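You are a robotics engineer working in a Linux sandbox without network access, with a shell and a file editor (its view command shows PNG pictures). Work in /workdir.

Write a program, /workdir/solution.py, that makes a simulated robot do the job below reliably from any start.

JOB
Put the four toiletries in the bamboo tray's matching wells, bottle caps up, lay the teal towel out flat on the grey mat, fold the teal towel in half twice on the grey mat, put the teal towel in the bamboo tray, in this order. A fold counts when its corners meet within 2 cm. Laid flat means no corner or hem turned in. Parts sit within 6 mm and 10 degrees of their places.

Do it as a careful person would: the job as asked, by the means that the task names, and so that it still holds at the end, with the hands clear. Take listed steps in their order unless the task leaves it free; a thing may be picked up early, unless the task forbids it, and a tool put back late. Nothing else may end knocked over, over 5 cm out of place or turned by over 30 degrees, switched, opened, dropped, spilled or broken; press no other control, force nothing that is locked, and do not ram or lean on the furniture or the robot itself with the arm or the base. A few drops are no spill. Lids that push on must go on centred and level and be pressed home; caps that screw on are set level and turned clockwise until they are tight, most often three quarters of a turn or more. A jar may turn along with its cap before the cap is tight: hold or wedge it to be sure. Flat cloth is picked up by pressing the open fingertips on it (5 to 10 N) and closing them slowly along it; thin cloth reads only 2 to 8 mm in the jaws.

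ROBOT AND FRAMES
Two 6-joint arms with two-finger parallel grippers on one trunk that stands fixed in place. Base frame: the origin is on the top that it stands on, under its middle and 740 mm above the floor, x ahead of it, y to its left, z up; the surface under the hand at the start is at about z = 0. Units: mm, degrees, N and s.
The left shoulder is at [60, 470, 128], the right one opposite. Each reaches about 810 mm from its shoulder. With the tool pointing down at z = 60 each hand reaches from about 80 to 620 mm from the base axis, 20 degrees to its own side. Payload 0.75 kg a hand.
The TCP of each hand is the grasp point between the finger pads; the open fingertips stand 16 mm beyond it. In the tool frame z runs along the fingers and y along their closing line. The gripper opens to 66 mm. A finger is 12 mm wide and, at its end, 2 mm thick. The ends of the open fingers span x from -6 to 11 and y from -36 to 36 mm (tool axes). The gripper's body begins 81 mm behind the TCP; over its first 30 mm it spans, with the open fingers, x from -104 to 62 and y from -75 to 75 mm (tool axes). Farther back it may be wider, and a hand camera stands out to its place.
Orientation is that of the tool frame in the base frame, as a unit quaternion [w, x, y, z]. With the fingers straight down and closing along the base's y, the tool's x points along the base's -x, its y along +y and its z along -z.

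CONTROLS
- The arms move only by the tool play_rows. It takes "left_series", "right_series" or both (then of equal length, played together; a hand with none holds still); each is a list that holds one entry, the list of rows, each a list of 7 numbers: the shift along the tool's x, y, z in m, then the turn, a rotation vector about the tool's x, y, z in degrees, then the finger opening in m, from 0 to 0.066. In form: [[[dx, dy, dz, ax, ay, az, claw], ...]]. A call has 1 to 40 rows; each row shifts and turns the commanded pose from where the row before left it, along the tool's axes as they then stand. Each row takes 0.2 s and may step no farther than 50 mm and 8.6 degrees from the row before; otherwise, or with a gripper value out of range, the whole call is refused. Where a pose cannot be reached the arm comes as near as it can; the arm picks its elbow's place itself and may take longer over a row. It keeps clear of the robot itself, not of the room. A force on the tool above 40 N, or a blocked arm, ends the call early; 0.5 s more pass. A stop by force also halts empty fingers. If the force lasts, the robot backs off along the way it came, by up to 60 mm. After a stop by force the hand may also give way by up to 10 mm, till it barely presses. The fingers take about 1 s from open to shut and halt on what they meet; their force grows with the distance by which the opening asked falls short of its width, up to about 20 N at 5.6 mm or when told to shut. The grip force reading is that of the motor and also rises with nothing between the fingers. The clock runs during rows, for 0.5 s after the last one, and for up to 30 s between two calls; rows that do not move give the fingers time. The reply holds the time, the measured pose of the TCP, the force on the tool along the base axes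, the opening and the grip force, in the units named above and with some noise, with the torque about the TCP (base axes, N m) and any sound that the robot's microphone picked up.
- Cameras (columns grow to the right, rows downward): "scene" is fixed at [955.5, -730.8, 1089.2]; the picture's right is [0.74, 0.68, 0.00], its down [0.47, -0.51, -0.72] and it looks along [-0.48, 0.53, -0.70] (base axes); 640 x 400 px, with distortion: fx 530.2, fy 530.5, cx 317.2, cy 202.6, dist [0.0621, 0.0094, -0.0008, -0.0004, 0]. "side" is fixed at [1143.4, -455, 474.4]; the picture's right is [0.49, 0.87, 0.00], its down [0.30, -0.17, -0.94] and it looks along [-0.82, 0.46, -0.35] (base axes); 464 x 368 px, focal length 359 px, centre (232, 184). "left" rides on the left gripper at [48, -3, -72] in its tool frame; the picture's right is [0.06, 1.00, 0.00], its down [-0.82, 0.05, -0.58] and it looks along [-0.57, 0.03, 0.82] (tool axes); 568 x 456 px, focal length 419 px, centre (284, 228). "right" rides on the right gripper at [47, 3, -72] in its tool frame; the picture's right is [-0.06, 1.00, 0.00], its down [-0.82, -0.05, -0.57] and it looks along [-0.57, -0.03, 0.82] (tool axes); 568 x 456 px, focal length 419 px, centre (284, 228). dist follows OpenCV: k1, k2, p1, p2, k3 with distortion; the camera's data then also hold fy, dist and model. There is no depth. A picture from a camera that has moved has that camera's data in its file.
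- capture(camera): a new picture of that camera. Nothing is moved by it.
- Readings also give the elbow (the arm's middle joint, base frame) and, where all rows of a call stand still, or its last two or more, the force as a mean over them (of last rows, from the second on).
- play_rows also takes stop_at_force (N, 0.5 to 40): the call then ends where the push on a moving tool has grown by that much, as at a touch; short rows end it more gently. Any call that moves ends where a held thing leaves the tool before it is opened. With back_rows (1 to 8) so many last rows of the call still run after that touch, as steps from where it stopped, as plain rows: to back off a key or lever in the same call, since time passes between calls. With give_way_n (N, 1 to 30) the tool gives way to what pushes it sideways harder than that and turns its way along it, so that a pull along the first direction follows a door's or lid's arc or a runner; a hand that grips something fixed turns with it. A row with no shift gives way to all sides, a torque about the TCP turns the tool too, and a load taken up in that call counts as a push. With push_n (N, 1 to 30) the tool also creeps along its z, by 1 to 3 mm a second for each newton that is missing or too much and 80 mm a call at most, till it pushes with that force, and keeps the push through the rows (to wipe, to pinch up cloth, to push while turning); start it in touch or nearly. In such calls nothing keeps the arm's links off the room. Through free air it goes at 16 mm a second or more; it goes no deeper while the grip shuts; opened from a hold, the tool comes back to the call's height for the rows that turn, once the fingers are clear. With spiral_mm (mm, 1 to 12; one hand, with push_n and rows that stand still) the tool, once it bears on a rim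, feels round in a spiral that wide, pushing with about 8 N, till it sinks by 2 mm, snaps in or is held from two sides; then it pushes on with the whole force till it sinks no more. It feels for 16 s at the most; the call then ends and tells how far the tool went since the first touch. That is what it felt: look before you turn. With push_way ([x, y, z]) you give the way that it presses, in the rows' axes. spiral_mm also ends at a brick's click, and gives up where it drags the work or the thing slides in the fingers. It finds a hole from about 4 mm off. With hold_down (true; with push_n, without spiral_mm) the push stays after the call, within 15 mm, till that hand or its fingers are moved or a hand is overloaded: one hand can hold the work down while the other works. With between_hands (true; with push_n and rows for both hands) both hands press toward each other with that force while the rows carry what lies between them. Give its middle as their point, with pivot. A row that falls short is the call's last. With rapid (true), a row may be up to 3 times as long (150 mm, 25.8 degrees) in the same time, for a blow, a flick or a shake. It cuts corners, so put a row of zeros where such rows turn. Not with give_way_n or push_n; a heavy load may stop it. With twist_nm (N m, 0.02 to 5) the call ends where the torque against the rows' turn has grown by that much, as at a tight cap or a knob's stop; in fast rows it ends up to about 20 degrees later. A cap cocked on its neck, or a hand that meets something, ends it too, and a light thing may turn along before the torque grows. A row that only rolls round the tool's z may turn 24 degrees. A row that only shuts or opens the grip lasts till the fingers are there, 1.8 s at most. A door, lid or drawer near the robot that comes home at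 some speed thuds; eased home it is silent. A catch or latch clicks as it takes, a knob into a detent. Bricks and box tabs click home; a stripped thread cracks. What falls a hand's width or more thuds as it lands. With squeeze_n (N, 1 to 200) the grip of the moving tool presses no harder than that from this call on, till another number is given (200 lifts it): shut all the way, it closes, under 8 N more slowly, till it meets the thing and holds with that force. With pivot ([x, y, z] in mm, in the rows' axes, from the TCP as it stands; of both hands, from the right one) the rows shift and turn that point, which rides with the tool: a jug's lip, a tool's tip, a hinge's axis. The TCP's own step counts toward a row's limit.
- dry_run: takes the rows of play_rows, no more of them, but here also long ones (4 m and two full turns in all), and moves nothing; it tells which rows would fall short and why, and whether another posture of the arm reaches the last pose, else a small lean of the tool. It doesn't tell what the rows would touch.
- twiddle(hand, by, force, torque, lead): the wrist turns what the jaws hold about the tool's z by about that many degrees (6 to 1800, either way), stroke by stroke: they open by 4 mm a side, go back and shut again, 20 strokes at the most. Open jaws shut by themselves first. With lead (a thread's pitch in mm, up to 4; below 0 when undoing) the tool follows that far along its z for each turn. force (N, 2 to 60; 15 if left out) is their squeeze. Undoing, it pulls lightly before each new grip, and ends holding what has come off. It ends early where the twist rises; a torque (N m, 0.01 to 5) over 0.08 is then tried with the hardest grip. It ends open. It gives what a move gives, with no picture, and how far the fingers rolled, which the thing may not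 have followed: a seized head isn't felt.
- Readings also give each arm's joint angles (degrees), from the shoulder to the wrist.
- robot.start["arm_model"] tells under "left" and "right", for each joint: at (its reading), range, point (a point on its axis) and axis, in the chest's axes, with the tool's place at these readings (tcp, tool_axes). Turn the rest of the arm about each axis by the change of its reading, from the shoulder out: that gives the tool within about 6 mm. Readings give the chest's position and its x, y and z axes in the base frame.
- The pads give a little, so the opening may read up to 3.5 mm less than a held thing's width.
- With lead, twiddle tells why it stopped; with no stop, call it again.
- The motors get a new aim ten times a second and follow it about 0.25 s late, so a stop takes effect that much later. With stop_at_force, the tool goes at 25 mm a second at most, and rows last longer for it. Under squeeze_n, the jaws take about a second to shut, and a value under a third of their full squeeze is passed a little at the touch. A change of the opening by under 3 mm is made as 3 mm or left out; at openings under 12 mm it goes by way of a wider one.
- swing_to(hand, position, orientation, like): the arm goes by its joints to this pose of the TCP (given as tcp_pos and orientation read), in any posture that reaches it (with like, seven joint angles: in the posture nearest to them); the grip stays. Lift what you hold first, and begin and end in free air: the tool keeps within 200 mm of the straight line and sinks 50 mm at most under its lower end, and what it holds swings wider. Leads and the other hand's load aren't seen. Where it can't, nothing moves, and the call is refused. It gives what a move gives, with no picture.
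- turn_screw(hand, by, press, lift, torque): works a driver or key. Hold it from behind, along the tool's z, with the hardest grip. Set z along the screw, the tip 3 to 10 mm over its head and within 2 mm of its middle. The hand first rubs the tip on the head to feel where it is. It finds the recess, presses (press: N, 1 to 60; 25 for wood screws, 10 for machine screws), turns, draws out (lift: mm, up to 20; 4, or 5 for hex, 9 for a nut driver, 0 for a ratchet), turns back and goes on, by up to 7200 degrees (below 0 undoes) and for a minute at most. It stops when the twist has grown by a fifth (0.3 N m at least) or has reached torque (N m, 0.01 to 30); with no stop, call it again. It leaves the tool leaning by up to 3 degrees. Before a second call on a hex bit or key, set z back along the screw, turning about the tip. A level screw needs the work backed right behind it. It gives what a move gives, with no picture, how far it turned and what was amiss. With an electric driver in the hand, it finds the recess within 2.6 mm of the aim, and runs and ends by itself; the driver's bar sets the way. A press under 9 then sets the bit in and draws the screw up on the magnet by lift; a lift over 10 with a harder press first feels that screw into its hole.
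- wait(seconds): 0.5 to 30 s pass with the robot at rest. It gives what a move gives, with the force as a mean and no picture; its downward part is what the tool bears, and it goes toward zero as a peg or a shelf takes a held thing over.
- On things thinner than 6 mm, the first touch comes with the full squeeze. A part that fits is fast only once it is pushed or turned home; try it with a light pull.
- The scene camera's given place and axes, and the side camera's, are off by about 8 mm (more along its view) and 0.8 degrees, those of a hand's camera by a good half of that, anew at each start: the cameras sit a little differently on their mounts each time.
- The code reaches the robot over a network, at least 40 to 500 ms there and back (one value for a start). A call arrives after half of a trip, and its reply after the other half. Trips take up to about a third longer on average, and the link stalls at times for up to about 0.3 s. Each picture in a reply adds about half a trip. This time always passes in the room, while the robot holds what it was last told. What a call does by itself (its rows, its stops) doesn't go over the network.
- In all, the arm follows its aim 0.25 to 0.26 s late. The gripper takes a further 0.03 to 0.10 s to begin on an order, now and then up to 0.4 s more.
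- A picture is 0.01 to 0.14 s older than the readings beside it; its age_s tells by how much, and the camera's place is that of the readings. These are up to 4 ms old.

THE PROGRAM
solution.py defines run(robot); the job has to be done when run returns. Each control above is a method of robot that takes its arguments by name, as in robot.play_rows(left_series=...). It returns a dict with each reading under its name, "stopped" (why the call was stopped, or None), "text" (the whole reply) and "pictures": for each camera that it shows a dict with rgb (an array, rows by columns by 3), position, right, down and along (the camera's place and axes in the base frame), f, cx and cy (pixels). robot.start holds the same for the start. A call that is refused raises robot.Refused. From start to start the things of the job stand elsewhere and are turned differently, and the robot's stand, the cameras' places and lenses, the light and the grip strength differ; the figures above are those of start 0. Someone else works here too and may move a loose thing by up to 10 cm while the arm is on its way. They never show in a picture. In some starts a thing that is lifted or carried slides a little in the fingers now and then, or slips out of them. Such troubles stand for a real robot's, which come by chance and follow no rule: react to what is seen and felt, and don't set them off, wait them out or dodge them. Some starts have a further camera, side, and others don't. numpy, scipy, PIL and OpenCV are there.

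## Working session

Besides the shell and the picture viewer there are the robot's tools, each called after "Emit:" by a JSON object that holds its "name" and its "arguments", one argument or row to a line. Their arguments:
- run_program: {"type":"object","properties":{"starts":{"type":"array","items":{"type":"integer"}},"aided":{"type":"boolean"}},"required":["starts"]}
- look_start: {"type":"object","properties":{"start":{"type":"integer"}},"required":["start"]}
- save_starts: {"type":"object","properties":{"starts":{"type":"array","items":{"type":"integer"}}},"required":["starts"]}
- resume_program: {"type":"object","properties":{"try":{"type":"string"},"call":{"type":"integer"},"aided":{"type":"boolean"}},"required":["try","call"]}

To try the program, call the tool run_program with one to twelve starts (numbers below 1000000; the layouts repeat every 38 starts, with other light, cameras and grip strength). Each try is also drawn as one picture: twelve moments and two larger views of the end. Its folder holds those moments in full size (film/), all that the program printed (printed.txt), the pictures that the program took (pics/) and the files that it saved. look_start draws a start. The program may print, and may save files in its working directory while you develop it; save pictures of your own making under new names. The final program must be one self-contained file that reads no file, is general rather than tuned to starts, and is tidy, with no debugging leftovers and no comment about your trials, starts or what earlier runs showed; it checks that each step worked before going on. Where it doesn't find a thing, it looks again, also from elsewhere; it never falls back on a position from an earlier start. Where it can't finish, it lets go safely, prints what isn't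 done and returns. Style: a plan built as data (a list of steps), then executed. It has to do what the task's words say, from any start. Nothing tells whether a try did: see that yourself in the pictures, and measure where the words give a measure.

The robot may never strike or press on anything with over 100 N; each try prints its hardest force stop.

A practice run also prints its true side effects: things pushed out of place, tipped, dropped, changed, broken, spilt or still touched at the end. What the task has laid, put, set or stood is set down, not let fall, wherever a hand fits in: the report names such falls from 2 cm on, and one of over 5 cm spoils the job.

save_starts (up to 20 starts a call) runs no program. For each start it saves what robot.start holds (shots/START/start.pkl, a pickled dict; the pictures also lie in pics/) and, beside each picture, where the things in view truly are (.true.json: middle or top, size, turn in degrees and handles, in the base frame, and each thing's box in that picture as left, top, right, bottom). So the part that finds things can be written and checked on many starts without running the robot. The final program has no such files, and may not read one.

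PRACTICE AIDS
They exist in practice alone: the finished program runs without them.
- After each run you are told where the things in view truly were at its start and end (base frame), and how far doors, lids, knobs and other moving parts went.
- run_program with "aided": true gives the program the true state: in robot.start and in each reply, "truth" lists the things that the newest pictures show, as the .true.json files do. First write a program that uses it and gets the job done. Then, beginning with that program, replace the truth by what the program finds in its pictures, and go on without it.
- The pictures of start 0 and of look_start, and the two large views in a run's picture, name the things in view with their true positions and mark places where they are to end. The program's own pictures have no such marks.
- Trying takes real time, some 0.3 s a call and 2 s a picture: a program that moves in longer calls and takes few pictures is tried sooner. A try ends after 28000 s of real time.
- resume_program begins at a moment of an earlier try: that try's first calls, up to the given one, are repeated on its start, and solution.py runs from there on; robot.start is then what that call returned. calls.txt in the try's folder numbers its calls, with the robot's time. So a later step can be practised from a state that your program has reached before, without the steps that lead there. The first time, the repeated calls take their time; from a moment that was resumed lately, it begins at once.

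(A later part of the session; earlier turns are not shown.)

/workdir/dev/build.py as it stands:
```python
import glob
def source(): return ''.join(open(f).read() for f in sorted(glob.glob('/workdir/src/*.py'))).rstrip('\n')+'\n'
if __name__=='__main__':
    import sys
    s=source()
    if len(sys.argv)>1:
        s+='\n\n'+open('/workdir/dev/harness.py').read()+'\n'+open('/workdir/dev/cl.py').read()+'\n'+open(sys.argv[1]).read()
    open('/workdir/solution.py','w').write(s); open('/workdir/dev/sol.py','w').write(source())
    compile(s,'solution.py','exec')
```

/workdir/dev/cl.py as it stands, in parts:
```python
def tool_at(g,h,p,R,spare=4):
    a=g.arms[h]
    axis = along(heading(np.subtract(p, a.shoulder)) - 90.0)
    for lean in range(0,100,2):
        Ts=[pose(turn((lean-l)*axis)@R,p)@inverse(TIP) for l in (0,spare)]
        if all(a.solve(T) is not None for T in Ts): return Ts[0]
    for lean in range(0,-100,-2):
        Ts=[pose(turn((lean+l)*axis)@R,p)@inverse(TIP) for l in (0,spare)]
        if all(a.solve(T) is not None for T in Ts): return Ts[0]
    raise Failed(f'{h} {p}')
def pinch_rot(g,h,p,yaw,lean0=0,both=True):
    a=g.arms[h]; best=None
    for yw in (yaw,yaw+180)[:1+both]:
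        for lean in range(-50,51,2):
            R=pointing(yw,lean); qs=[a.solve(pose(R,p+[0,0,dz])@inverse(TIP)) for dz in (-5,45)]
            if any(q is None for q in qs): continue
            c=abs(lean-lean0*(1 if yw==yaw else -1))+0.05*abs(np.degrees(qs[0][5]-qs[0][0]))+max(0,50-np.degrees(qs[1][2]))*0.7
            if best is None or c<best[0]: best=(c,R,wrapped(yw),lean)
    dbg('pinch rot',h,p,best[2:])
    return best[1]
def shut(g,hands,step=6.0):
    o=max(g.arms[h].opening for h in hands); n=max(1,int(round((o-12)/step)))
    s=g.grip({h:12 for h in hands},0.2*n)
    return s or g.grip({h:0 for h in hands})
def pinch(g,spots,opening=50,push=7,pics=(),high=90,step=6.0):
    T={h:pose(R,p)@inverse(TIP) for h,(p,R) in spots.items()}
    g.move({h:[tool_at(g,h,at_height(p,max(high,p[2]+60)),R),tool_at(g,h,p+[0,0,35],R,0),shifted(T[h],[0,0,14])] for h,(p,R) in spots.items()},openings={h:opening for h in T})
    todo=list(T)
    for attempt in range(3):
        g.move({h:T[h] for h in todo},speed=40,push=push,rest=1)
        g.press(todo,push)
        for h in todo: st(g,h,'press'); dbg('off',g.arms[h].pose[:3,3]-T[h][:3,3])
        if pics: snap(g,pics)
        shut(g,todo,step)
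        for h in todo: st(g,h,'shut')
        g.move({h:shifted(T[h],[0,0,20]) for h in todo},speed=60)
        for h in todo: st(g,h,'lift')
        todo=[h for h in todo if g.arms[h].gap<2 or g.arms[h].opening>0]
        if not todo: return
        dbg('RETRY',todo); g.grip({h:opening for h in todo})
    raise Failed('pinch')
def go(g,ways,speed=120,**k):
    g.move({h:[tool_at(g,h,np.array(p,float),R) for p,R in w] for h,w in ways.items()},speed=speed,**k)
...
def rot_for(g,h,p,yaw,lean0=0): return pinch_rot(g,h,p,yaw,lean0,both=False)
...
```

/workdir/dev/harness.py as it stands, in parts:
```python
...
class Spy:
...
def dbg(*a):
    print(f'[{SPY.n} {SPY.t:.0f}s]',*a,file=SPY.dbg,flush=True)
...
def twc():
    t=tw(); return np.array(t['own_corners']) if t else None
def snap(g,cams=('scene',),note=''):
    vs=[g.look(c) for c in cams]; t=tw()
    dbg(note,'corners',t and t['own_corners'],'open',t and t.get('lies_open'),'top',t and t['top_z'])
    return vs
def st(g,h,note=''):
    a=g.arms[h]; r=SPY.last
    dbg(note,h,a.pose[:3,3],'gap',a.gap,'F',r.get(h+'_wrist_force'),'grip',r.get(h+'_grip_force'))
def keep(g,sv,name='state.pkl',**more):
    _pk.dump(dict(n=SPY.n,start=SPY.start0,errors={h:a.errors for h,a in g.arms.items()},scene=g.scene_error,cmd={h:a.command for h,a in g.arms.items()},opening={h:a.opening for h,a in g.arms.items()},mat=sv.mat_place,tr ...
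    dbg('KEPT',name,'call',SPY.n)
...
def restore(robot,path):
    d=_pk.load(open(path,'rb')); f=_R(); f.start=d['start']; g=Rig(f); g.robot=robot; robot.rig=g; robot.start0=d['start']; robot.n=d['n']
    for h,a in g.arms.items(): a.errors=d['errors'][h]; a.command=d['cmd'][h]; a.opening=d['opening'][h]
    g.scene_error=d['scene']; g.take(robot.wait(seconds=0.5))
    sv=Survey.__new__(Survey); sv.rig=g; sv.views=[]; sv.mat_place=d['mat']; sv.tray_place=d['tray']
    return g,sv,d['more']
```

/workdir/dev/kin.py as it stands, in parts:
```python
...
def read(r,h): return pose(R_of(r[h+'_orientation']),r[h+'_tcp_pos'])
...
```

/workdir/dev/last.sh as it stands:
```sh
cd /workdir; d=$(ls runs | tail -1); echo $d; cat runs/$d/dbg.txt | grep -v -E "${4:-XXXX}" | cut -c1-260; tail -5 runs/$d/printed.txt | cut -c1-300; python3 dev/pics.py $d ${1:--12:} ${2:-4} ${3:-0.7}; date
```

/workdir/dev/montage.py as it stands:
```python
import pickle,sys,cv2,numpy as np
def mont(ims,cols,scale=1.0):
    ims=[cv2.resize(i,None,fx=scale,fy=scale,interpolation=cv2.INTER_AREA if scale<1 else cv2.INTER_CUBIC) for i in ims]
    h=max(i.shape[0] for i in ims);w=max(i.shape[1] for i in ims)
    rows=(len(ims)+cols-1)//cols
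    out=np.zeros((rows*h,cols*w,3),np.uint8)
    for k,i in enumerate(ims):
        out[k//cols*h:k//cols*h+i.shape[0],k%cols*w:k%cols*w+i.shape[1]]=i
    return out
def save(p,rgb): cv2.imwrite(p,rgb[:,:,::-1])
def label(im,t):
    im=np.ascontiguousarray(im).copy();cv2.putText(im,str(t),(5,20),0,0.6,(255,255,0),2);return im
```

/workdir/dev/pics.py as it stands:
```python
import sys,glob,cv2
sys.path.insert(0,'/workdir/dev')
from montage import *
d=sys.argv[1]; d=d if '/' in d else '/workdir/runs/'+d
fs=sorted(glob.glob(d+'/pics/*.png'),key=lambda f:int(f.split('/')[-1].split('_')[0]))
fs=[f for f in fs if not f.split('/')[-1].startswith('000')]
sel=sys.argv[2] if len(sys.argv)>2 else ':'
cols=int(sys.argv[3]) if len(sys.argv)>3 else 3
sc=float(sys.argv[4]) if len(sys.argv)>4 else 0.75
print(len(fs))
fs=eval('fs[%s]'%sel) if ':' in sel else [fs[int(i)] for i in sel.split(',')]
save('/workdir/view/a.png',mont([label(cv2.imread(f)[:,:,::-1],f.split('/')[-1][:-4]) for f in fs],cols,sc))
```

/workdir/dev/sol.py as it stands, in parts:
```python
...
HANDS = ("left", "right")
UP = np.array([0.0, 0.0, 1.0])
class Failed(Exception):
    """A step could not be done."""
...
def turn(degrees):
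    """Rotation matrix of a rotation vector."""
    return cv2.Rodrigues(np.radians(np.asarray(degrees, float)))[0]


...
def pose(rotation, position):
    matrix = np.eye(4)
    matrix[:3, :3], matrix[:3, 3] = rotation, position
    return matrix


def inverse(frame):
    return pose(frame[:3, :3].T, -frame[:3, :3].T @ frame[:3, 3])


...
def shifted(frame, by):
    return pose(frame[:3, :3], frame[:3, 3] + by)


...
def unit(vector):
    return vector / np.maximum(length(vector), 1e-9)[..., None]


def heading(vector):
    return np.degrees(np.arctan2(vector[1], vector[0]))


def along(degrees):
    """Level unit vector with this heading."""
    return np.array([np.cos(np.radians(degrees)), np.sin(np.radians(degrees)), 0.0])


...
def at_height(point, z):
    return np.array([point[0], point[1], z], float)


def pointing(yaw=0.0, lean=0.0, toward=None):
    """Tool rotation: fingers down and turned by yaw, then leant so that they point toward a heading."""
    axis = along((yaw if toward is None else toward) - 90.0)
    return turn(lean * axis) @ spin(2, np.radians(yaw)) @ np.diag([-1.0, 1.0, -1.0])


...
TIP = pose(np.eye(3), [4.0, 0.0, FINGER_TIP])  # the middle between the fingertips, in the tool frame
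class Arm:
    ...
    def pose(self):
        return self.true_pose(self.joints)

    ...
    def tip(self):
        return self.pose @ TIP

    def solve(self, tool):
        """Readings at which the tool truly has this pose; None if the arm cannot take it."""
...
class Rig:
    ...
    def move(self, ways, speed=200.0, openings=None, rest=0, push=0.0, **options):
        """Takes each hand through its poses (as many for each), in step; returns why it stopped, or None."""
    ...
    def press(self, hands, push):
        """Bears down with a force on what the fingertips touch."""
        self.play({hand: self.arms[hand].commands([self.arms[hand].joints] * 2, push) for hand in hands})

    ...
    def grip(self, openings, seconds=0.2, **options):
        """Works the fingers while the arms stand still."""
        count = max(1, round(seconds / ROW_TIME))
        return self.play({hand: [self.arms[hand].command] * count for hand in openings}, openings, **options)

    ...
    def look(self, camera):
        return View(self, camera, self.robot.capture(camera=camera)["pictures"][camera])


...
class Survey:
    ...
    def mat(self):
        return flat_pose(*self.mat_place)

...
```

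```bash
bash /workdir/dev/last.sh -11: 4 0.7 'touch|off|press'
```

```text
016_start0
[87 141s]  corners [[236.0, 170.0, 5.0], [514.0, 178.0, 12.0], [479.0, -227.0, 10.0], [241.0, -234.0, 3.0]] open 0.91 top 31.0
[87 141s] pinch rot right [ 453.6 -200.1    1. ] (np.float64(-46.62726561211497), 0)
[87 141s] pinch rot left [487.1 152.6   1. ] (np.float64(43.35456448138498), 0)
[92 151s] shut right [ 458.2 -202.8   17.3] gap 4.7 F [-1.2, -0.6, 10.5] grip 19.7
[92 151s] shut left [491.5 154.5  19.4] gap 0.0 F [-2.6, 1.8, 11.8] grip 15.9
[93 153s] STOP stopped in row 3 (left hand): the held thing left the tool; the commanded pose is now the measured one
[93 153s] lift right [ 457.6 -203.3   37. ] gap 4.3 F [-6.8, -4.6, -1.4] grip 20.3
[93 153s] lift left [491.7 156.   39.7] gap 0.0 F [4.4, -2.2, 0.7] grip 15.8
[93 153s] RETRY ['left']
[98 162s] shut left [489.4 151.4  18.9] gap 4.7 F [0.9, -1.4, 7.0] grip 12.2
[99 164s] lift left [489.5 150.7  44.1] gap 4.3 F [1.1, -2.6, -6.5] grip 20.1
[101 170s]  corners [[168.0, 175.0, 69.0], [200.0, 160.0, 311.0], [193.0, -233.0, 305.0], [156.0, -230.0, 76.0]] open 0.24 top 311.0
[103 175s]  corners [[261.0, 182.0, 3.0], [526.0, 160.0, 30.0], [522.0, -230.0, 27.0], [255.0, -236.0, 3.0]] open 0.91 top 30.0
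[106 180s]  corners [[260.0, 182.0, 3.0], [535.0, 171.0, 11.0], [527.0, -238.0, 7.0], [251.0, -236.0, 3.0]] open 0.97 top 13.0
[106 180s] KEPT flat.pkl call 106
[106 180s] pinch rot right [ 501.2 -211.5    1. ] (np.float64(-45.767868247477196), 0)
[106 180s] pinch rot left [508.1 145.6   1. ] (np.float64(43.29441650177597), 0)
[110 188s] STOP stopped in row 4 (left hand): the held thing left the tool; the commanded pose is now the measured one
[110 188s] shut right [ 504.3 -214.    17.8] gap 25.4 F [7.8, 4.2, 3.0] grip 0.7
[110 188s] shut left [511.4 146.6  18.8] gap 22.6 F [5.6, -4.4, 3.2] grip 1.5
[111 189s] lift right [ 507.1 -213.1   46.3] gap 10.5 F [1.9, 2.6, -7.0] grip 0.5
[111 189s] lift left [512.8 146.8  48.5] gap 12.1 F [2.6, -1.2, -7.0] grip 0.0
[111 189s] RETRY ['right', 'left']
[116 199s] shut right [ 503.3 -212.8   18.3] gap 5.0 F [-1.9, -0.6, 1.8] grip 20.3
[116 199s] shut left [510.6 143.3  19.5] gap 4.3 F [-4.0, 2.1, 2.5] grip 19.8
[117 200s] lift right [ 505.5 -211.5   47.4] gap 4.7 F [1.5, 2.0, -6.6] grip 19.8
[117 200s] lift left [510.6 142.8  48.8] gap 4.3 F [2.2, -3.6, -5.7] grip 19.7
[123 214s]  corners [[274.0, 178.0, 3.0], [307.0, 137.0, 47.0], [257.0, -212.0, 40.0], [265.0, -237.0, 3.0]] open 0.39 top 59.0
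[123 214s] KEPT foldheld.pkl call 123
[127 220s]  corners [[264.0, 156.0, 3.0], [298.0, 100.0, 25.0], [290.0, -302.0, 27.0], [273.0, -252.0, 3.0]] open 0.44 top 37.0
[130 228s]  corners [[264.0, 156.0, 3.0], [298.0, 100.0, 25.0], [290.0, -302.0, 27.0], [273.0, -252.0, 3.0]] open 0.44 top 37.0
[130 228s] KEPT state.pkl call 130
13
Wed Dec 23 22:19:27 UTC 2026
```

View /workdir/view/a.png

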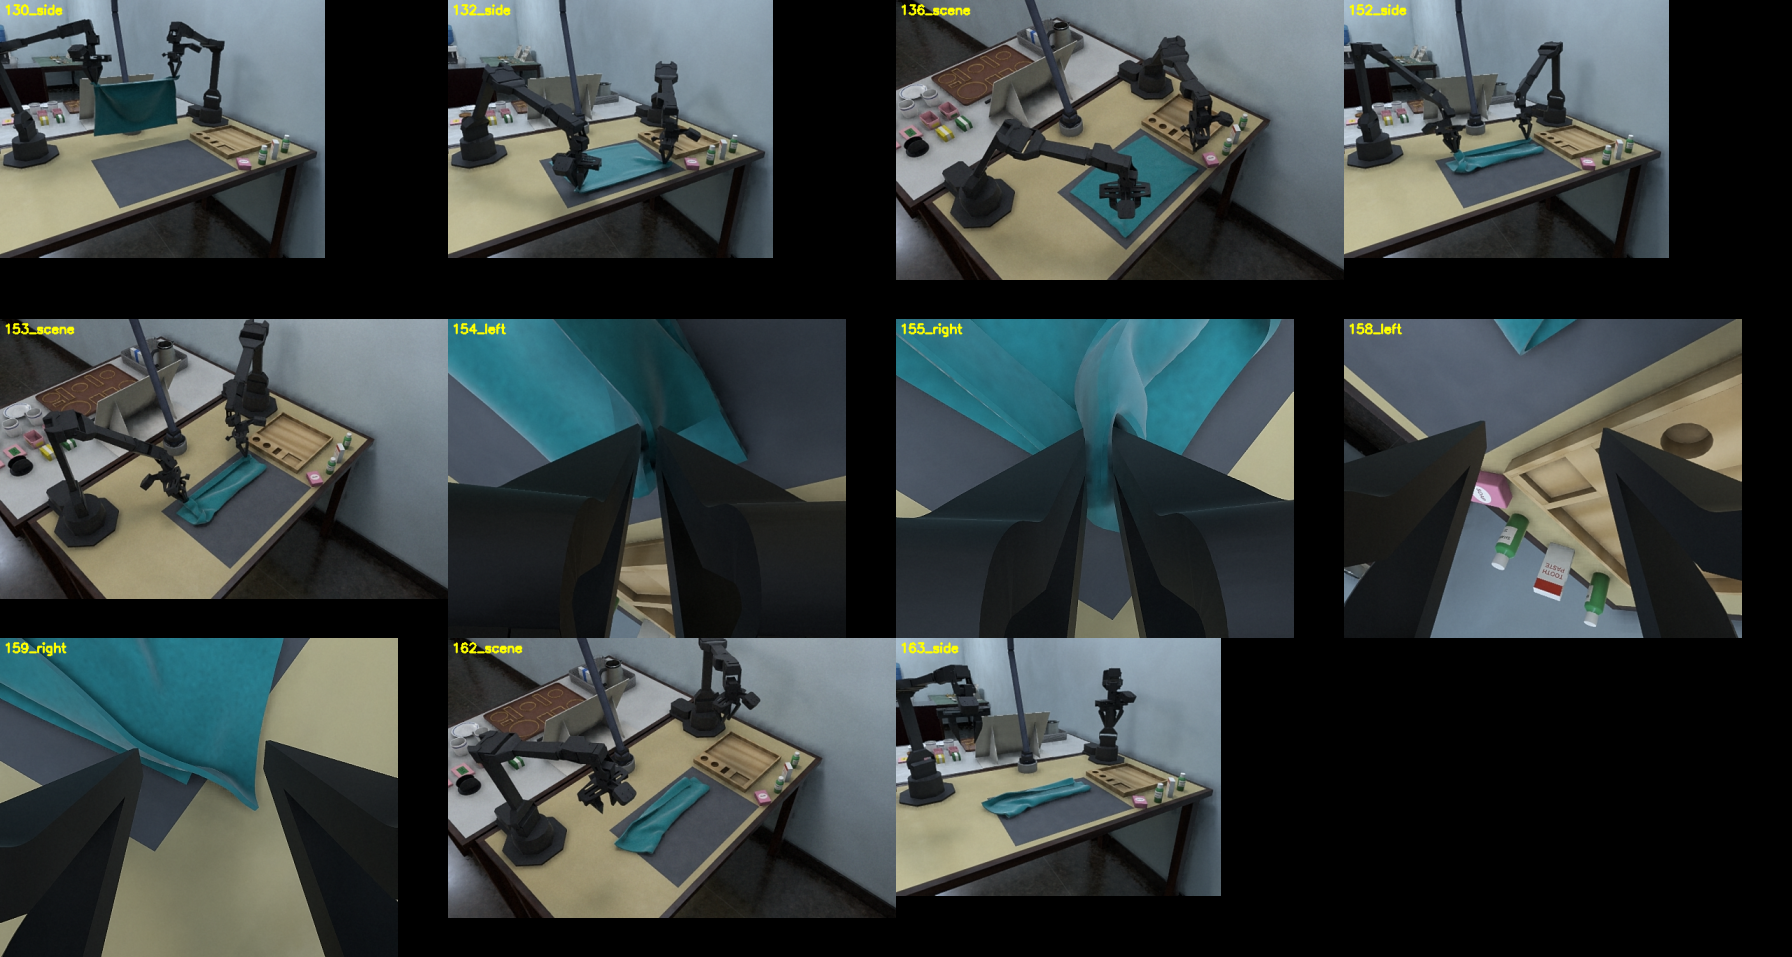

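```bash
cd /workdir && python3 - <<'E'
p='dev/cl.py'; s=open(p).read()
a=s.index("def tool_at("); b=s.index("def pinch_rot(")
s=s[:a]+'''def tool_at(g,h,p,R,spare=4):
    a=g.arms[h]
    axis = along(heading(np.subtract(p, a.shoulder)) - 90.0)
    for lean in sorted(range(-60,100,2),key=abs):
        Ts=[pose(turn((lean-l)*axis)@R,p)@inverse(TIP) for l in (0,spare,-spare)]
        qs=[a.solve(T) for T in Ts]
        if all(q is not None and abs(q[3])<np.radians(85) for q in qs): return Ts[0]
    raise Failed(f'{h} {p}')
'''+s[b:]
open(p,'w').write(s)
E
cat > dev/exp_p2.py <<'E'
def trial(g,idx,c,opening,side=18,push=7):
    g.look('scene'); C=twc(); S={}
    for h,(i,j,k) in idx.items():
        u=unit(at_height(C[j]-C[i],0)); v=unit(at_height(C[k]-C[i],0))   # u across hem, v along hem
        p=at_height(C[i]+u*c+v*side,1); S[h]=(p,rot_for(g,h,p,heading(v)))
    T={h:pose(R,p)@inverse(TIP) for h,(p,R) in S.items()}
    g.move({h:[tool_at(g,h,p+[0,0,40],R,0),shifted(T[h],[0,0,14])] for h,(p,R) in S.items()},openings={h:opening for h in T},speed=150)
    g.move(T,speed=40,push=push,rest=1); g.press(T,push)
    res={h:[round(float(g.arms[h].tip[2,3]),1),SPY.last[h+'_wrist_force'][2]] for h in T}
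    for h in T:
        s=shut(g,[h]); res[h]+=['STOP' if s else '',g.arms[h].gap]
    g.move({h:shifted(T[h],[0,0,30]) for h in T},speed=80)
    for h in T: res[h]+=[g.arms[h].gap]; g.look(h)
    g.move({h:shifted(T[h],[0,0,5]) for h in T},speed=80)
    g.grip({h:40 for h in T},0.4)
    g.move({h:shifted(T[h],[0,0,40]) for h in T},speed=150)
    dbg('TRIAL',c,opening,side,res,C.tolist())
def run(robot):
    robot=Spy(robot); g,sv,_=restore(robot,'/workdir/runs/016_start0/flat.pkl'); M=sv.mat[:3,3]
    idx={'left':(1,0,2),'right':(2,3,1)}
    for t in [(15,44),(10,40),(22,40),(8,28),(20,56),(28,50)]:
        trial(g,idx,*t)
E
python3 dev/build.py dev/exp_p2.py
```

```text
(no output)
```

Emit:
{"name": "resume_program", "arguments": {
  "try": "016_start0",
  "call": 106,
  "aided": true
}}

```text
start 0: the program ran to its end; ended at 310 s after 80 calls; force stops 0; side effects: none; picture: runs/017_start0/film.png
truly, at the start (base frame, mm): boxed soap middle [543.0, 242.0, 11.0], turned 55.0 degrees; toothpaste carton middle [548.0, 405.0, 38.0], turned -41.0 degrees; little shampoo bottle middle [562.0, 322.0, 39.0], turned 7.0 degrees; little shampoo bottle middle [534.0, 494.0, 39.0], turned 70.0 degrees; teal towel middle [405.0, -295.0, 21.0], its own corners [[426.0, -331.0, 3.0], [330.0, -385.0, 16.0], [382.0, -164.0, 3.0], [542.0, -282.0, 3.0]], 33% lying open; grey mat top [385.0, -30.0, 0.0], turned 90.0 degrees; bamboo tray top [338.0, 391.0, 6.0], turned 90.0 degrees; bamboo tray middle [338.0, 360.0, 12.0], turned 90.0 degrees
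truly, at the end (base frame, mm): boxed soap middle [543.0, 242.0, 11.0], turned 55.0 degrees; toothpaste carton middle [548.0, 405.0, 38.0], turned -41.0 degrees; little shampoo bottle middle [562.0, 322.0, 39.0], turned 7.0 degrees; little shampoo bottle middle [534.0, 494.0, 39.0], turned 70.0 degrees; teal towel middle [482.0, -30.0, 4.0], its own corners [[359.0, 185.0, 3.0], [627.0, 163.0, -24.0], [553.0, -235.0, 3.0], [342.0, -232.0, 3.0]], 92% lying open; grey mat top [385.0, -30.0, 0.0], turned 90.0 degrees; bamboo tray top [338.0, 391.0, 6.0], turned 90.0 degrees; bamboo tray middle [338.0, 360.0, 12.0], turned 90.0 degrees
```

```bash
bash /workdir/dev/last.sh -17,-16,-14,-13,-11,-10,-8,-7,-5,-4,-2,-1 4 0.7 'touch|off|press|pinch rot'
```

```text
017_start0
[121 204s] TRIAL 15 44 18 {'left': [2.1, 12.9, '', 7.1, 4.3], 'right': [1.3, 13.1, '', 6.5, 4.3]} [[260.0, 182.0, 3.0], [535.0, 171.0, 11.0], [527.0, -238.0, 7.0], [251.0, -236.0, 3.0]]
[126 211s] STOP stopped in row 4 (left hand): the held thing left the tool; the commanded pose is now the measured one
[134 227s] TRIAL 10 40 18 {'left': [2.4, 13.0, 'STOP', 16.4, 13.0], 'right': [1.2, 11.5, '', 4.0, 3.7]} [[274.0, 184.0, 3.0], [551.0, 172.0, 8.0], [536.0, -236.0, 6.0], [260.0, -234.0, 3.0]]
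[141 238s] STOP stopped in row 5 (right hand): the held thing left the tool; the commanded pose is now the measured one
[147 244s] TRIAL 22 40 18 {'left': [3.1, 12.6, '', 4.7, 4.3], 'right': [1.3, 11.3, 'STOP', 11.8, 11.5]} [[287.0, 181.0, 3.0], [574.0, 162.0, 7.0], [555.0, -239.0, 5.0], [274.0, -235.0, 3.0]]
[152 252s] STOP stopped in row 3 (left hand): the held thing left the tool; the commanded pose is now the measured one
[160 265s] TRIAL 8 28 18 {'left': [3.6, 13.8, 'STOP', 12.7, 12.4], 'right': [0.9, 13.7, '', 0.0, 0.0]} [[317.0, 191.0, 3.0], [599.0, 163.0, 5.0], [564.0, -243.0, 3.0], [284.0, -226.0, 3.0]]
[165 273s] STOP stopped in row 7 (left hand): the held thing left the tool; the commanded pose is now the measured one
[173 285s] TRIAL 20 56 18 {'left': [3.8, 13.6, 'STOP', 11.8, 10.2], 'right': [1.1, 6.5, '', 9.9, 9.9]} [[333.0, 194.0, 3.0], [603.0, 157.0, 14.0], [564.0, -245.0, 3.0], [283.0, -220.0, 3.0]]
[178 294s] STOP stopped in row 6 (left hand): the held thing left the tool; the commanded pose is now the measured one
[186 310s] TRIAL 28 50 18 {'left': [5.2, 9.3, 'STOP', 11.8, 12.4], 'right': [1.8, 9.7, '', 4.7, 4.7]} [[349.0, 191.0, 3.0], [627.0, 162.0, 4.0], [565.0, -230.0, 47.0], [314.0, -223.0, 3.0]]
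19
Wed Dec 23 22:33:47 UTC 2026
```

```bash
cd /workdir; python3 dev/pics.py 017_start0 -17,-16,-14,-13,-11,-10,-8,-7,-5,-4,-2,-1 4 0.7
```

```text
19
```

View /workdir/view/a.png

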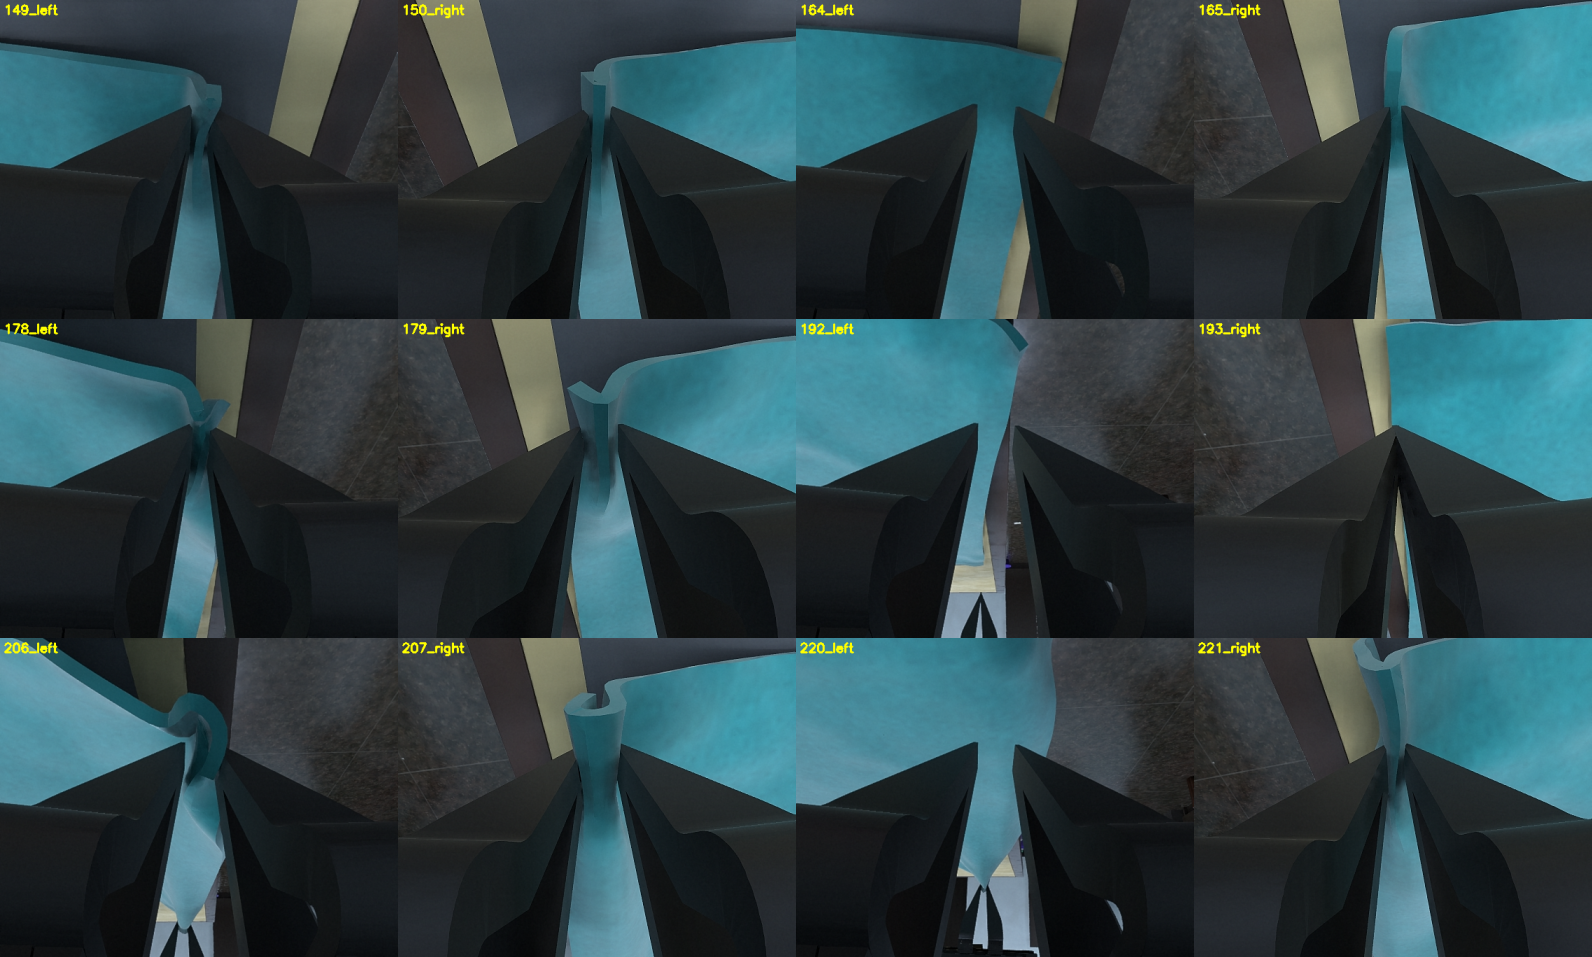

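```bash
cd /workdir && python3 - <<'E'
p='dev/cl.py'; s=open(p).read()
a=s.index("def shut("); b=s.index("def pinch(g,")
s=s[:a]+'''def shut(g,hands,step=8.0,push=7):
    for k in range(5):
        for h in hands: g.arms[h].opening=min(g.arms[h].opening if k==0 else 66,g.arms[h].gap)
        o=max(g.arms[h].opening for h in hands); n=int(round((o-12)/step))
        s=g.grip({h:min(12,g.arms[h].opening) for h in hands},0.2*n) if n>0 else None
        s=s or g.grip({h:0 for h in hands})
        if not s: return
        for h in hands: g.arms[h].opening=min(66,g.arms[h].gap)
        if max(g.arms[h].gap for h in hands)>9: g.press(hands,push)
'''+s[b:]
s=s.replace("step=6.0):\n    T=","step=8.0):\n    T=").replace("openings={h:opening for h in T})","openings={h:(opening[h] if isinstance(opening,dict) else opening) for h in T})").replace("g.grip({h:opening for h in todo})","g.grip({h:(opening[h] if isinstance(opening,dict) else opening) for h in todo})")
open(p,'w').write(s)
E
cat > dev/exp_f1.py <<'E'
def run(robot):
    robot=Spy(robot); g,sv,_=restore(robot,'/workdir/runs/016_start0/flat.pkl'); M=sv.mat[:3,3]
    snap(g); C=twc(); S={}; P={'left':(1,0,2,15,44),'right':(2,3,1,10,40)}
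    for h,(i,j,k,c,o) in P.items():
        u=unit(at_height(C[j]-C[i],0)); v=unit(at_height(C[k]-C[i],0))
        p=at_height(C[i]+u*c+v*18,1); S[h]=(p,rot_for(g,h,p,heading(v)))
    pinch(g,S,opening={h:P[h][4] for h in P}); snap(g,('left','right'))
    C=twc(); ways={}
    for h,(i,j,k,c,o) in P.items():
        u=unit(at_height(C[i]-C[j],0)); v=unit(at_height(C[3-j]-C[j],0))
        a=g.arms[h].tip[:3,3]; b=C[j]+u*(c+o/2-8)+v*18; R=S[h][1]
        ways[h]=[(at_height(a+(b-a)*s,z),turn([0,-20*s,0])@R) for s,z in ((0.15,65),(0.5,95),(0.8,65),(1,22))]
    go(g,{h:w[:3] for h,w in ways.items()},speed=100,rest=1); snap(g,('side','left','right'))
    go(g,{h:w[3:] for h,w in ways.items()},speed=60,rest=1); snap(g,('side','left','right'))
    for h in HANDS: st(g,h)
    keep(g,sv,'foldheld.pkl')
    g.grip({h:40 for h in HANDS},0.4); snap(g,('left','right'))
    go(g,{h:[(g.arms[h].tip[:3,3]+[-15,0,35],g.arms[h].pose[:3,:3])] for h in HANDS},speed=60);  snap(g,('left','right'))
    go(g,{h:[(g.arms[h].tip[:3,3]+[0,0,80],g.arms[h].pose[:3,:3])] for h in HANDS},speed=100)
    snap(g,('scene','side'))
    keep(g,sv)
E
python3 dev/build.py dev/exp_f1.py
```

```text
(no output)
```

Emit:
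{"name": "resume_program", "arguments": {
  "try": "016_start0",
  "call": 106,
  "aided": true
}}

```text
start 0: the program ran to its end; ended at 212 s after 28 calls; force stops 0; side effects: none; picture: runs/018_start0/film.png
truly, at the start (base frame, mm): boxed soap middle [543.0, 242.0, 11.0], turned 55.0 degrees; toothpaste carton middle [548.0, 405.0, 38.0], turned -41.0 degrees; little shampoo bottle middle [562.0, 322.0, 39.0], turned 7.0 degrees; little shampoo bottle middle [534.0, 494.0, 39.0], turned 70.0 degrees; teal towel middle [405.0, -295.0, 21.0], its own corners [[426.0, -331.0, 3.0], [330.0, -385.0, 16.0], [382.0, -164.0, 3.0], [542.0, -282.0, 3.0]], 33% lying open; grey mat top [385.0, -30.0, 0.0], turned 90.0 degrees; bamboo tray top [338.0, 391.0, 6.0], turned 90.0 degrees; bamboo tray middle [338.0, 360.0, 12.0], turned 90.0 degrees
truly, at the end (base frame, mm): boxed soap middle [543.0, 242.0, 11.0], turned 55.0 degrees; toothpaste carton middle [548.0, 405.0, 38.0], turned -41.0 degrees; little shampoo bottle middle [562.0, 322.0, 39.0], turned 7.0 degrees; little shampoo bottle middle [534.0, 494.0, 39.0], turned 70.0 degrees; teal towel middle [335.0, -32.0, 6.0], its own corners [[274.0, 177.0, 3.0], [271.0, 174.0, 15.0], [266.0, -238.0, 12.0], [270.0, -240.0, 3.0]], 51% lying open; grey mat top [385.0, -30.0, 0.0], turned 90.0 degrees; bamboo tray top [338.0, 391.0, 6.0], turned 90.0 degrees; bamboo tray middle [338.0, 360.0, 12.0], turned 90.0 degrees
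```

```bash
bash /workdir/dev/last.sh -14: 4 0.7 'touch|off|press|pinch rot'
```

```text
018_start0
[108 181s]  corners [[260.0, 182.0, 3.0], [535.0, 171.0, 11.0], [527.0, -238.0, 7.0], [251.0, -236.0, 3.0]] open 0.97 top 13.0
[112 192s] STOP stopped in row 4 (right hand): the held thing left the tool; the commanded pose is now the measured one
[114 195s] shut left [517.1 145.2  19.5] gap 4.3 F [-5.5, 4.7, 0.4] grip 20.4
[114 195s] shut right [ 516.1 -216.2   18.4] gap 4.3 F [-6.1, -3.8, 0.4] grip 19.8
[115 196s] lift left [520.7 146.8  52.7] gap 4.3 F [-2.7, 0.6, -4.2] grip 19.9
[115 196s] lift right [ 519.4 -213.8   47.1] gap 4.0 F [4.5, 2.8, -5.5] grip 19.6
[117 196s]  corners [[273.0, 177.0, 3.0], [525.0, 167.0, 45.0], [523.0, -227.0, 35.0], [268.0, -241.0, 3.0]] open 0.94 top 57.0
[121 200s]  corners [[274.0, 177.0, 3.0], [348.0, 170.0, 80.0], [340.0, -229.0, 77.0], [270.0, -240.0, 3.0]] open 0.53 top 91.0
[125 204s]  corners [[274.0, 177.0, 3.0], [304.0, 171.0, 34.0], [294.0, -230.0, 30.0], [270.0, -240.0, 3.0]] open 0.51 top 45.0
[125 204s]  left [297.7 150.8  43.3] gap 4.0 F None grip None
[125 204s]  right [ 286.6 -216.2   41.2] gap 4.0 F None grip None
[125 204s] KEPT foldheld.pkl call 125
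[128 206s]  corners [[274.0, 177.0, 3.0], [281.0, 169.0, 38.0], [272.0, -234.0, 30.0], [270.0, -240.0, 3.0]] open 0.51 top 38.0
[131 209s]  corners [[274.0, 177.0, 3.0], [271.0, 174.0, 15.0], [266.0, -238.0, 12.0], [270.0, -240.0, 3.0]] open 0.51 top 21.0
[134 211s]  corners [[274.0, 177.0, 3.0], [271.0, 174.0, 15.0], [266.0, -238.0, 12.0], [270.0, -240.0, 3.0]] open 0.51 top 21.0
[134 211s] KEPT state.pkl call 134
16
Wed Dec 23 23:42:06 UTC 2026
```

View /workdir/view/a.png

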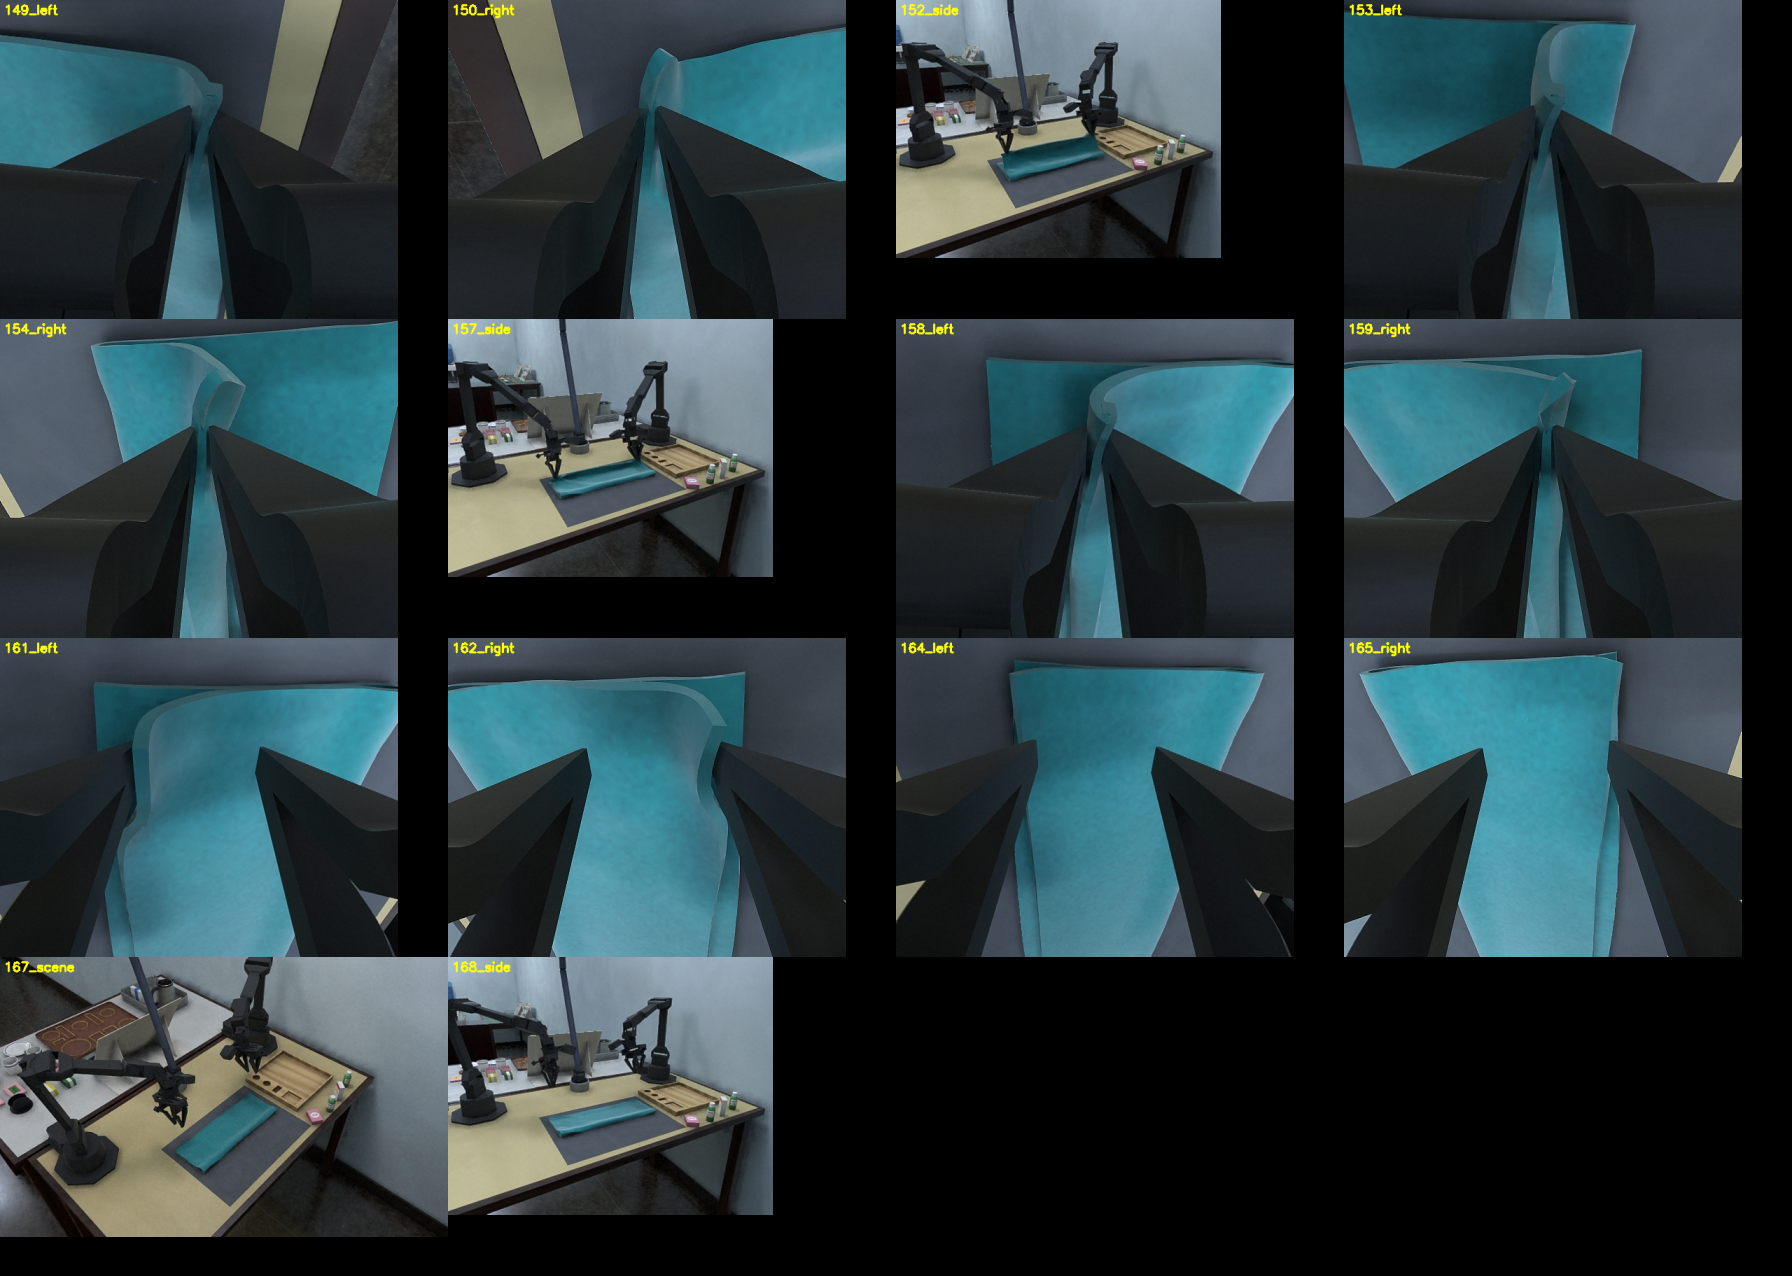

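```bash
cd /workdir && cat > dev/exp_f2.py <<'E'
def run(robot):
    robot=Spy(robot); g,sv,_=restore(robot,'/workdir/runs/018_start0/state.pkl'); M=sv.mat[:3,3]
    go(g,{'left':[([250,330,200],pointing(-45,0))]},speed=200)
    snap(g); C=twc(); h='right'; c,o=17,48
    v=unit(at_height(C[0]-C[3],0)); u=np.cross(v,UP)   # v along strip, u to far side
    p=at_height(C[3]+u*66+v*c,4); R=rot_for(g,h,p,heading(u))
    pinch(g,{h:(p,R)},opening=o,pics=('right',)); snap(g,('right','side'))
    keep(g,sv,'held2.pkl')
    a=g.arms[h].tip[:3,3]; a=at_height(a-v*100,25)
    go(g,{h:[(a,R)]},speed=80,rest=1); snap(g,('scene',))
    C=twc(); b=(C[0]+C[1])/2+u*66-v*(c+o/2-8)
    way=[(at_height(a+(b-a)*s,z),R) for s,z in ((0.1,80),(0.3,135),(0.5,150),(0.7,125),(0.87,75),(1,28))]
    go(g,{h:way[:3]},speed=100,rest=1); snap(g,('side','right'))
    go(g,{h:way[3:5]},speed=100,rest=1); snap(g,('side','right'))
    go(g,{h:way[5:]},speed=60,rest=1); snap(g,('side','right')); st(g,h)
    keep(g,sv,'foldheld.pkl')
    g.grip({h:44},0.4); snap(g,('right',))
    go(g,{h:[(g.arms[h].tip[:3,3]+v*18+[0,0,35],g.arms[h].pose[:3,:3])]},speed=60);  snap(g,('right',))
    go(g,{h:[(g.arms[h].tip[:3,3]+[0,-60,100],g.arms[h].pose[:3,:3])]},speed=100)
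    snap(g,('right','side'))
    keep(g,sv)
E
python3 dev/build.py dev/exp_f2.py
```

```text
(no output)
```

Emit:
{"name": "resume_program", "arguments": {
  "try": "018_start0",
  "call": 134,
  "aided": true
}}

```text
start 0: the program ran to its end; ended at 251 s after 30 calls; force stops 0; side effects: none; picture: runs/019_start0/film.png
truly, at the start (base frame, mm): boxed soap middle [543.0, 242.0, 11.0], turned 55.0 degrees; toothpaste carton middle [548.0, 405.0, 38.0], turned -41.0 degrees; little shampoo bottle middle [562.0, 322.0, 39.0], turned 7.0 degrees; little shampoo bottle middle [534.0, 494.0, 39.0], turned 70.0 degrees; teal towel middle [405.0, -295.0, 21.0], its own corners [[426.0, -331.0, 3.0], [330.0, -385.0, 16.0], [382.0, -164.0, 3.0], [542.0, -282.0, 3.0]], 33% lying open; grey mat top [385.0, -30.0, 0.0], turned 90.0 degrees; bamboo tray top [338.0, 391.0, 6.0], turned 90.0 degrees; bamboo tray middle [338.0, 360.0, 12.0], turned 90.0 degrees
truly, at the end (base frame, mm): boxed soap middle [543.0, 242.0, 11.0], turned 55.0 degrees; toothpaste carton middle [548.0, 405.0, 38.0], turned -41.0 degrees; little shampoo bottle middle [562.0, 322.0, 39.0], turned 7.0 degrees; little shampoo bottle middle [534.0, 494.0, 39.0], turned 70.0 degrees; teal towel middle [343.0, -53.0, 14.0], its own corners [[290.0, 65.0, 3.0], [288.0, 61.0, 10.0], [284.0, 64.0, 20.0], [369.0, -141.0, 32.0]], 27% lying open; grey mat top [385.0, -30.0, 0.0], turned 90.0 degrees; bamboo tray top [338.0, 391.0, 6.0], turned 90.0 degrees; bamboo tray middle [338.0, 360.0, 12.0], turned 90.0 degrees
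```

```bash
bash /workdir/dev/last.sh -14: 4 0.7 'touch|off|pinch rot'
```

```text
019_start0
[137 216s]  corners [[274.0, 177.0, 3.0], [271.0, 174.0, 15.0], [266.0, -238.0, 12.0], [270.0, -240.0, 3.0]] open 0.51 top 21.0
[140 224s] press right [ 340.2 -223.2   20. ] gap 49.0 F [1.2, 1.5, 12.4] grip 0.2
[141 224s]  corners [[274.0, 177.0, 3.0], [271.0, 174.0, 15.0], [266.0, -238.0, 12.0], [270.0, -240.0, 3.0]] open 0.51 top 21.0
[143 227s] shut right [ 338.2 -219.3   19.9] gap 7.4 F [-1.3, 0.6, 10.9] grip 14.3
[144 229s] lift right [ 339.8 -223.4   41. ] gap 4.0 F [0.0, 0.0, -7.2] grip 20.0
[146 229s]  corners [[276.0, 158.0, 3.0], [274.0, 154.0, 15.0], [279.0, -254.0, 20.0], [268.0, -256.0, 3.0]] open 0.5 top 50.0
[146 229s] KEPT held2.pkl call 146
[148 232s]  corners [[290.0, 64.0, 3.0], [289.0, 60.0, 15.0], [279.0, -351.0, 19.0], [248.0, -338.0, 3.0]] open 0.5 top 51.0
[151 236s]  corners [[290.0, 64.0, 3.0], [289.0, 59.0, 15.0], [288.0, -179.0, 146.0], [377.0, -218.0, 3.0]] open 0.35 top 173.0
[154 240s]  corners [[290.0, 64.0, 3.0], [289.0, 59.0, 15.0], [288.0, -31.0, 66.0], [368.0, -174.0, 21.0]] open 0.29 top 97.0
[157 243s]  corners [[290.0, 65.0, 3.0], [288.0, 60.0, 13.0], [292.0, 6.0, 27.0], [369.0, -141.0, 32.0]] open 0.27 top 51.0
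[157 243s]  right [360.  28.  43.] gap 4.0 F None grip None
[157 243s] KEPT foldheld.pkl call 157
[159 245s]  corners [[290.0, 65.0, 3.0], [287.0, 60.0, 9.0], [284.0, 64.0, 21.0], [369.0, -141.0, 33.0]] open 0.27 top 55.0
[161 247s]  corners [[290.0, 65.0, 3.0], [288.0, 61.0, 10.0], [284.0, 64.0, 20.0], [369.0, -141.0, 32.0]] open 0.27 top 47.0
[164 250s]  corners [[290.0, 65.0, 3.0], [288.0, 61.0, 10.0], [284.0, 64.0, 20.0], [369.0, -141.0, 32.0]] open 0.27 top 47.0
[164 250s] KEPT state.pkl call 164
16
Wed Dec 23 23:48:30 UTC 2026
```

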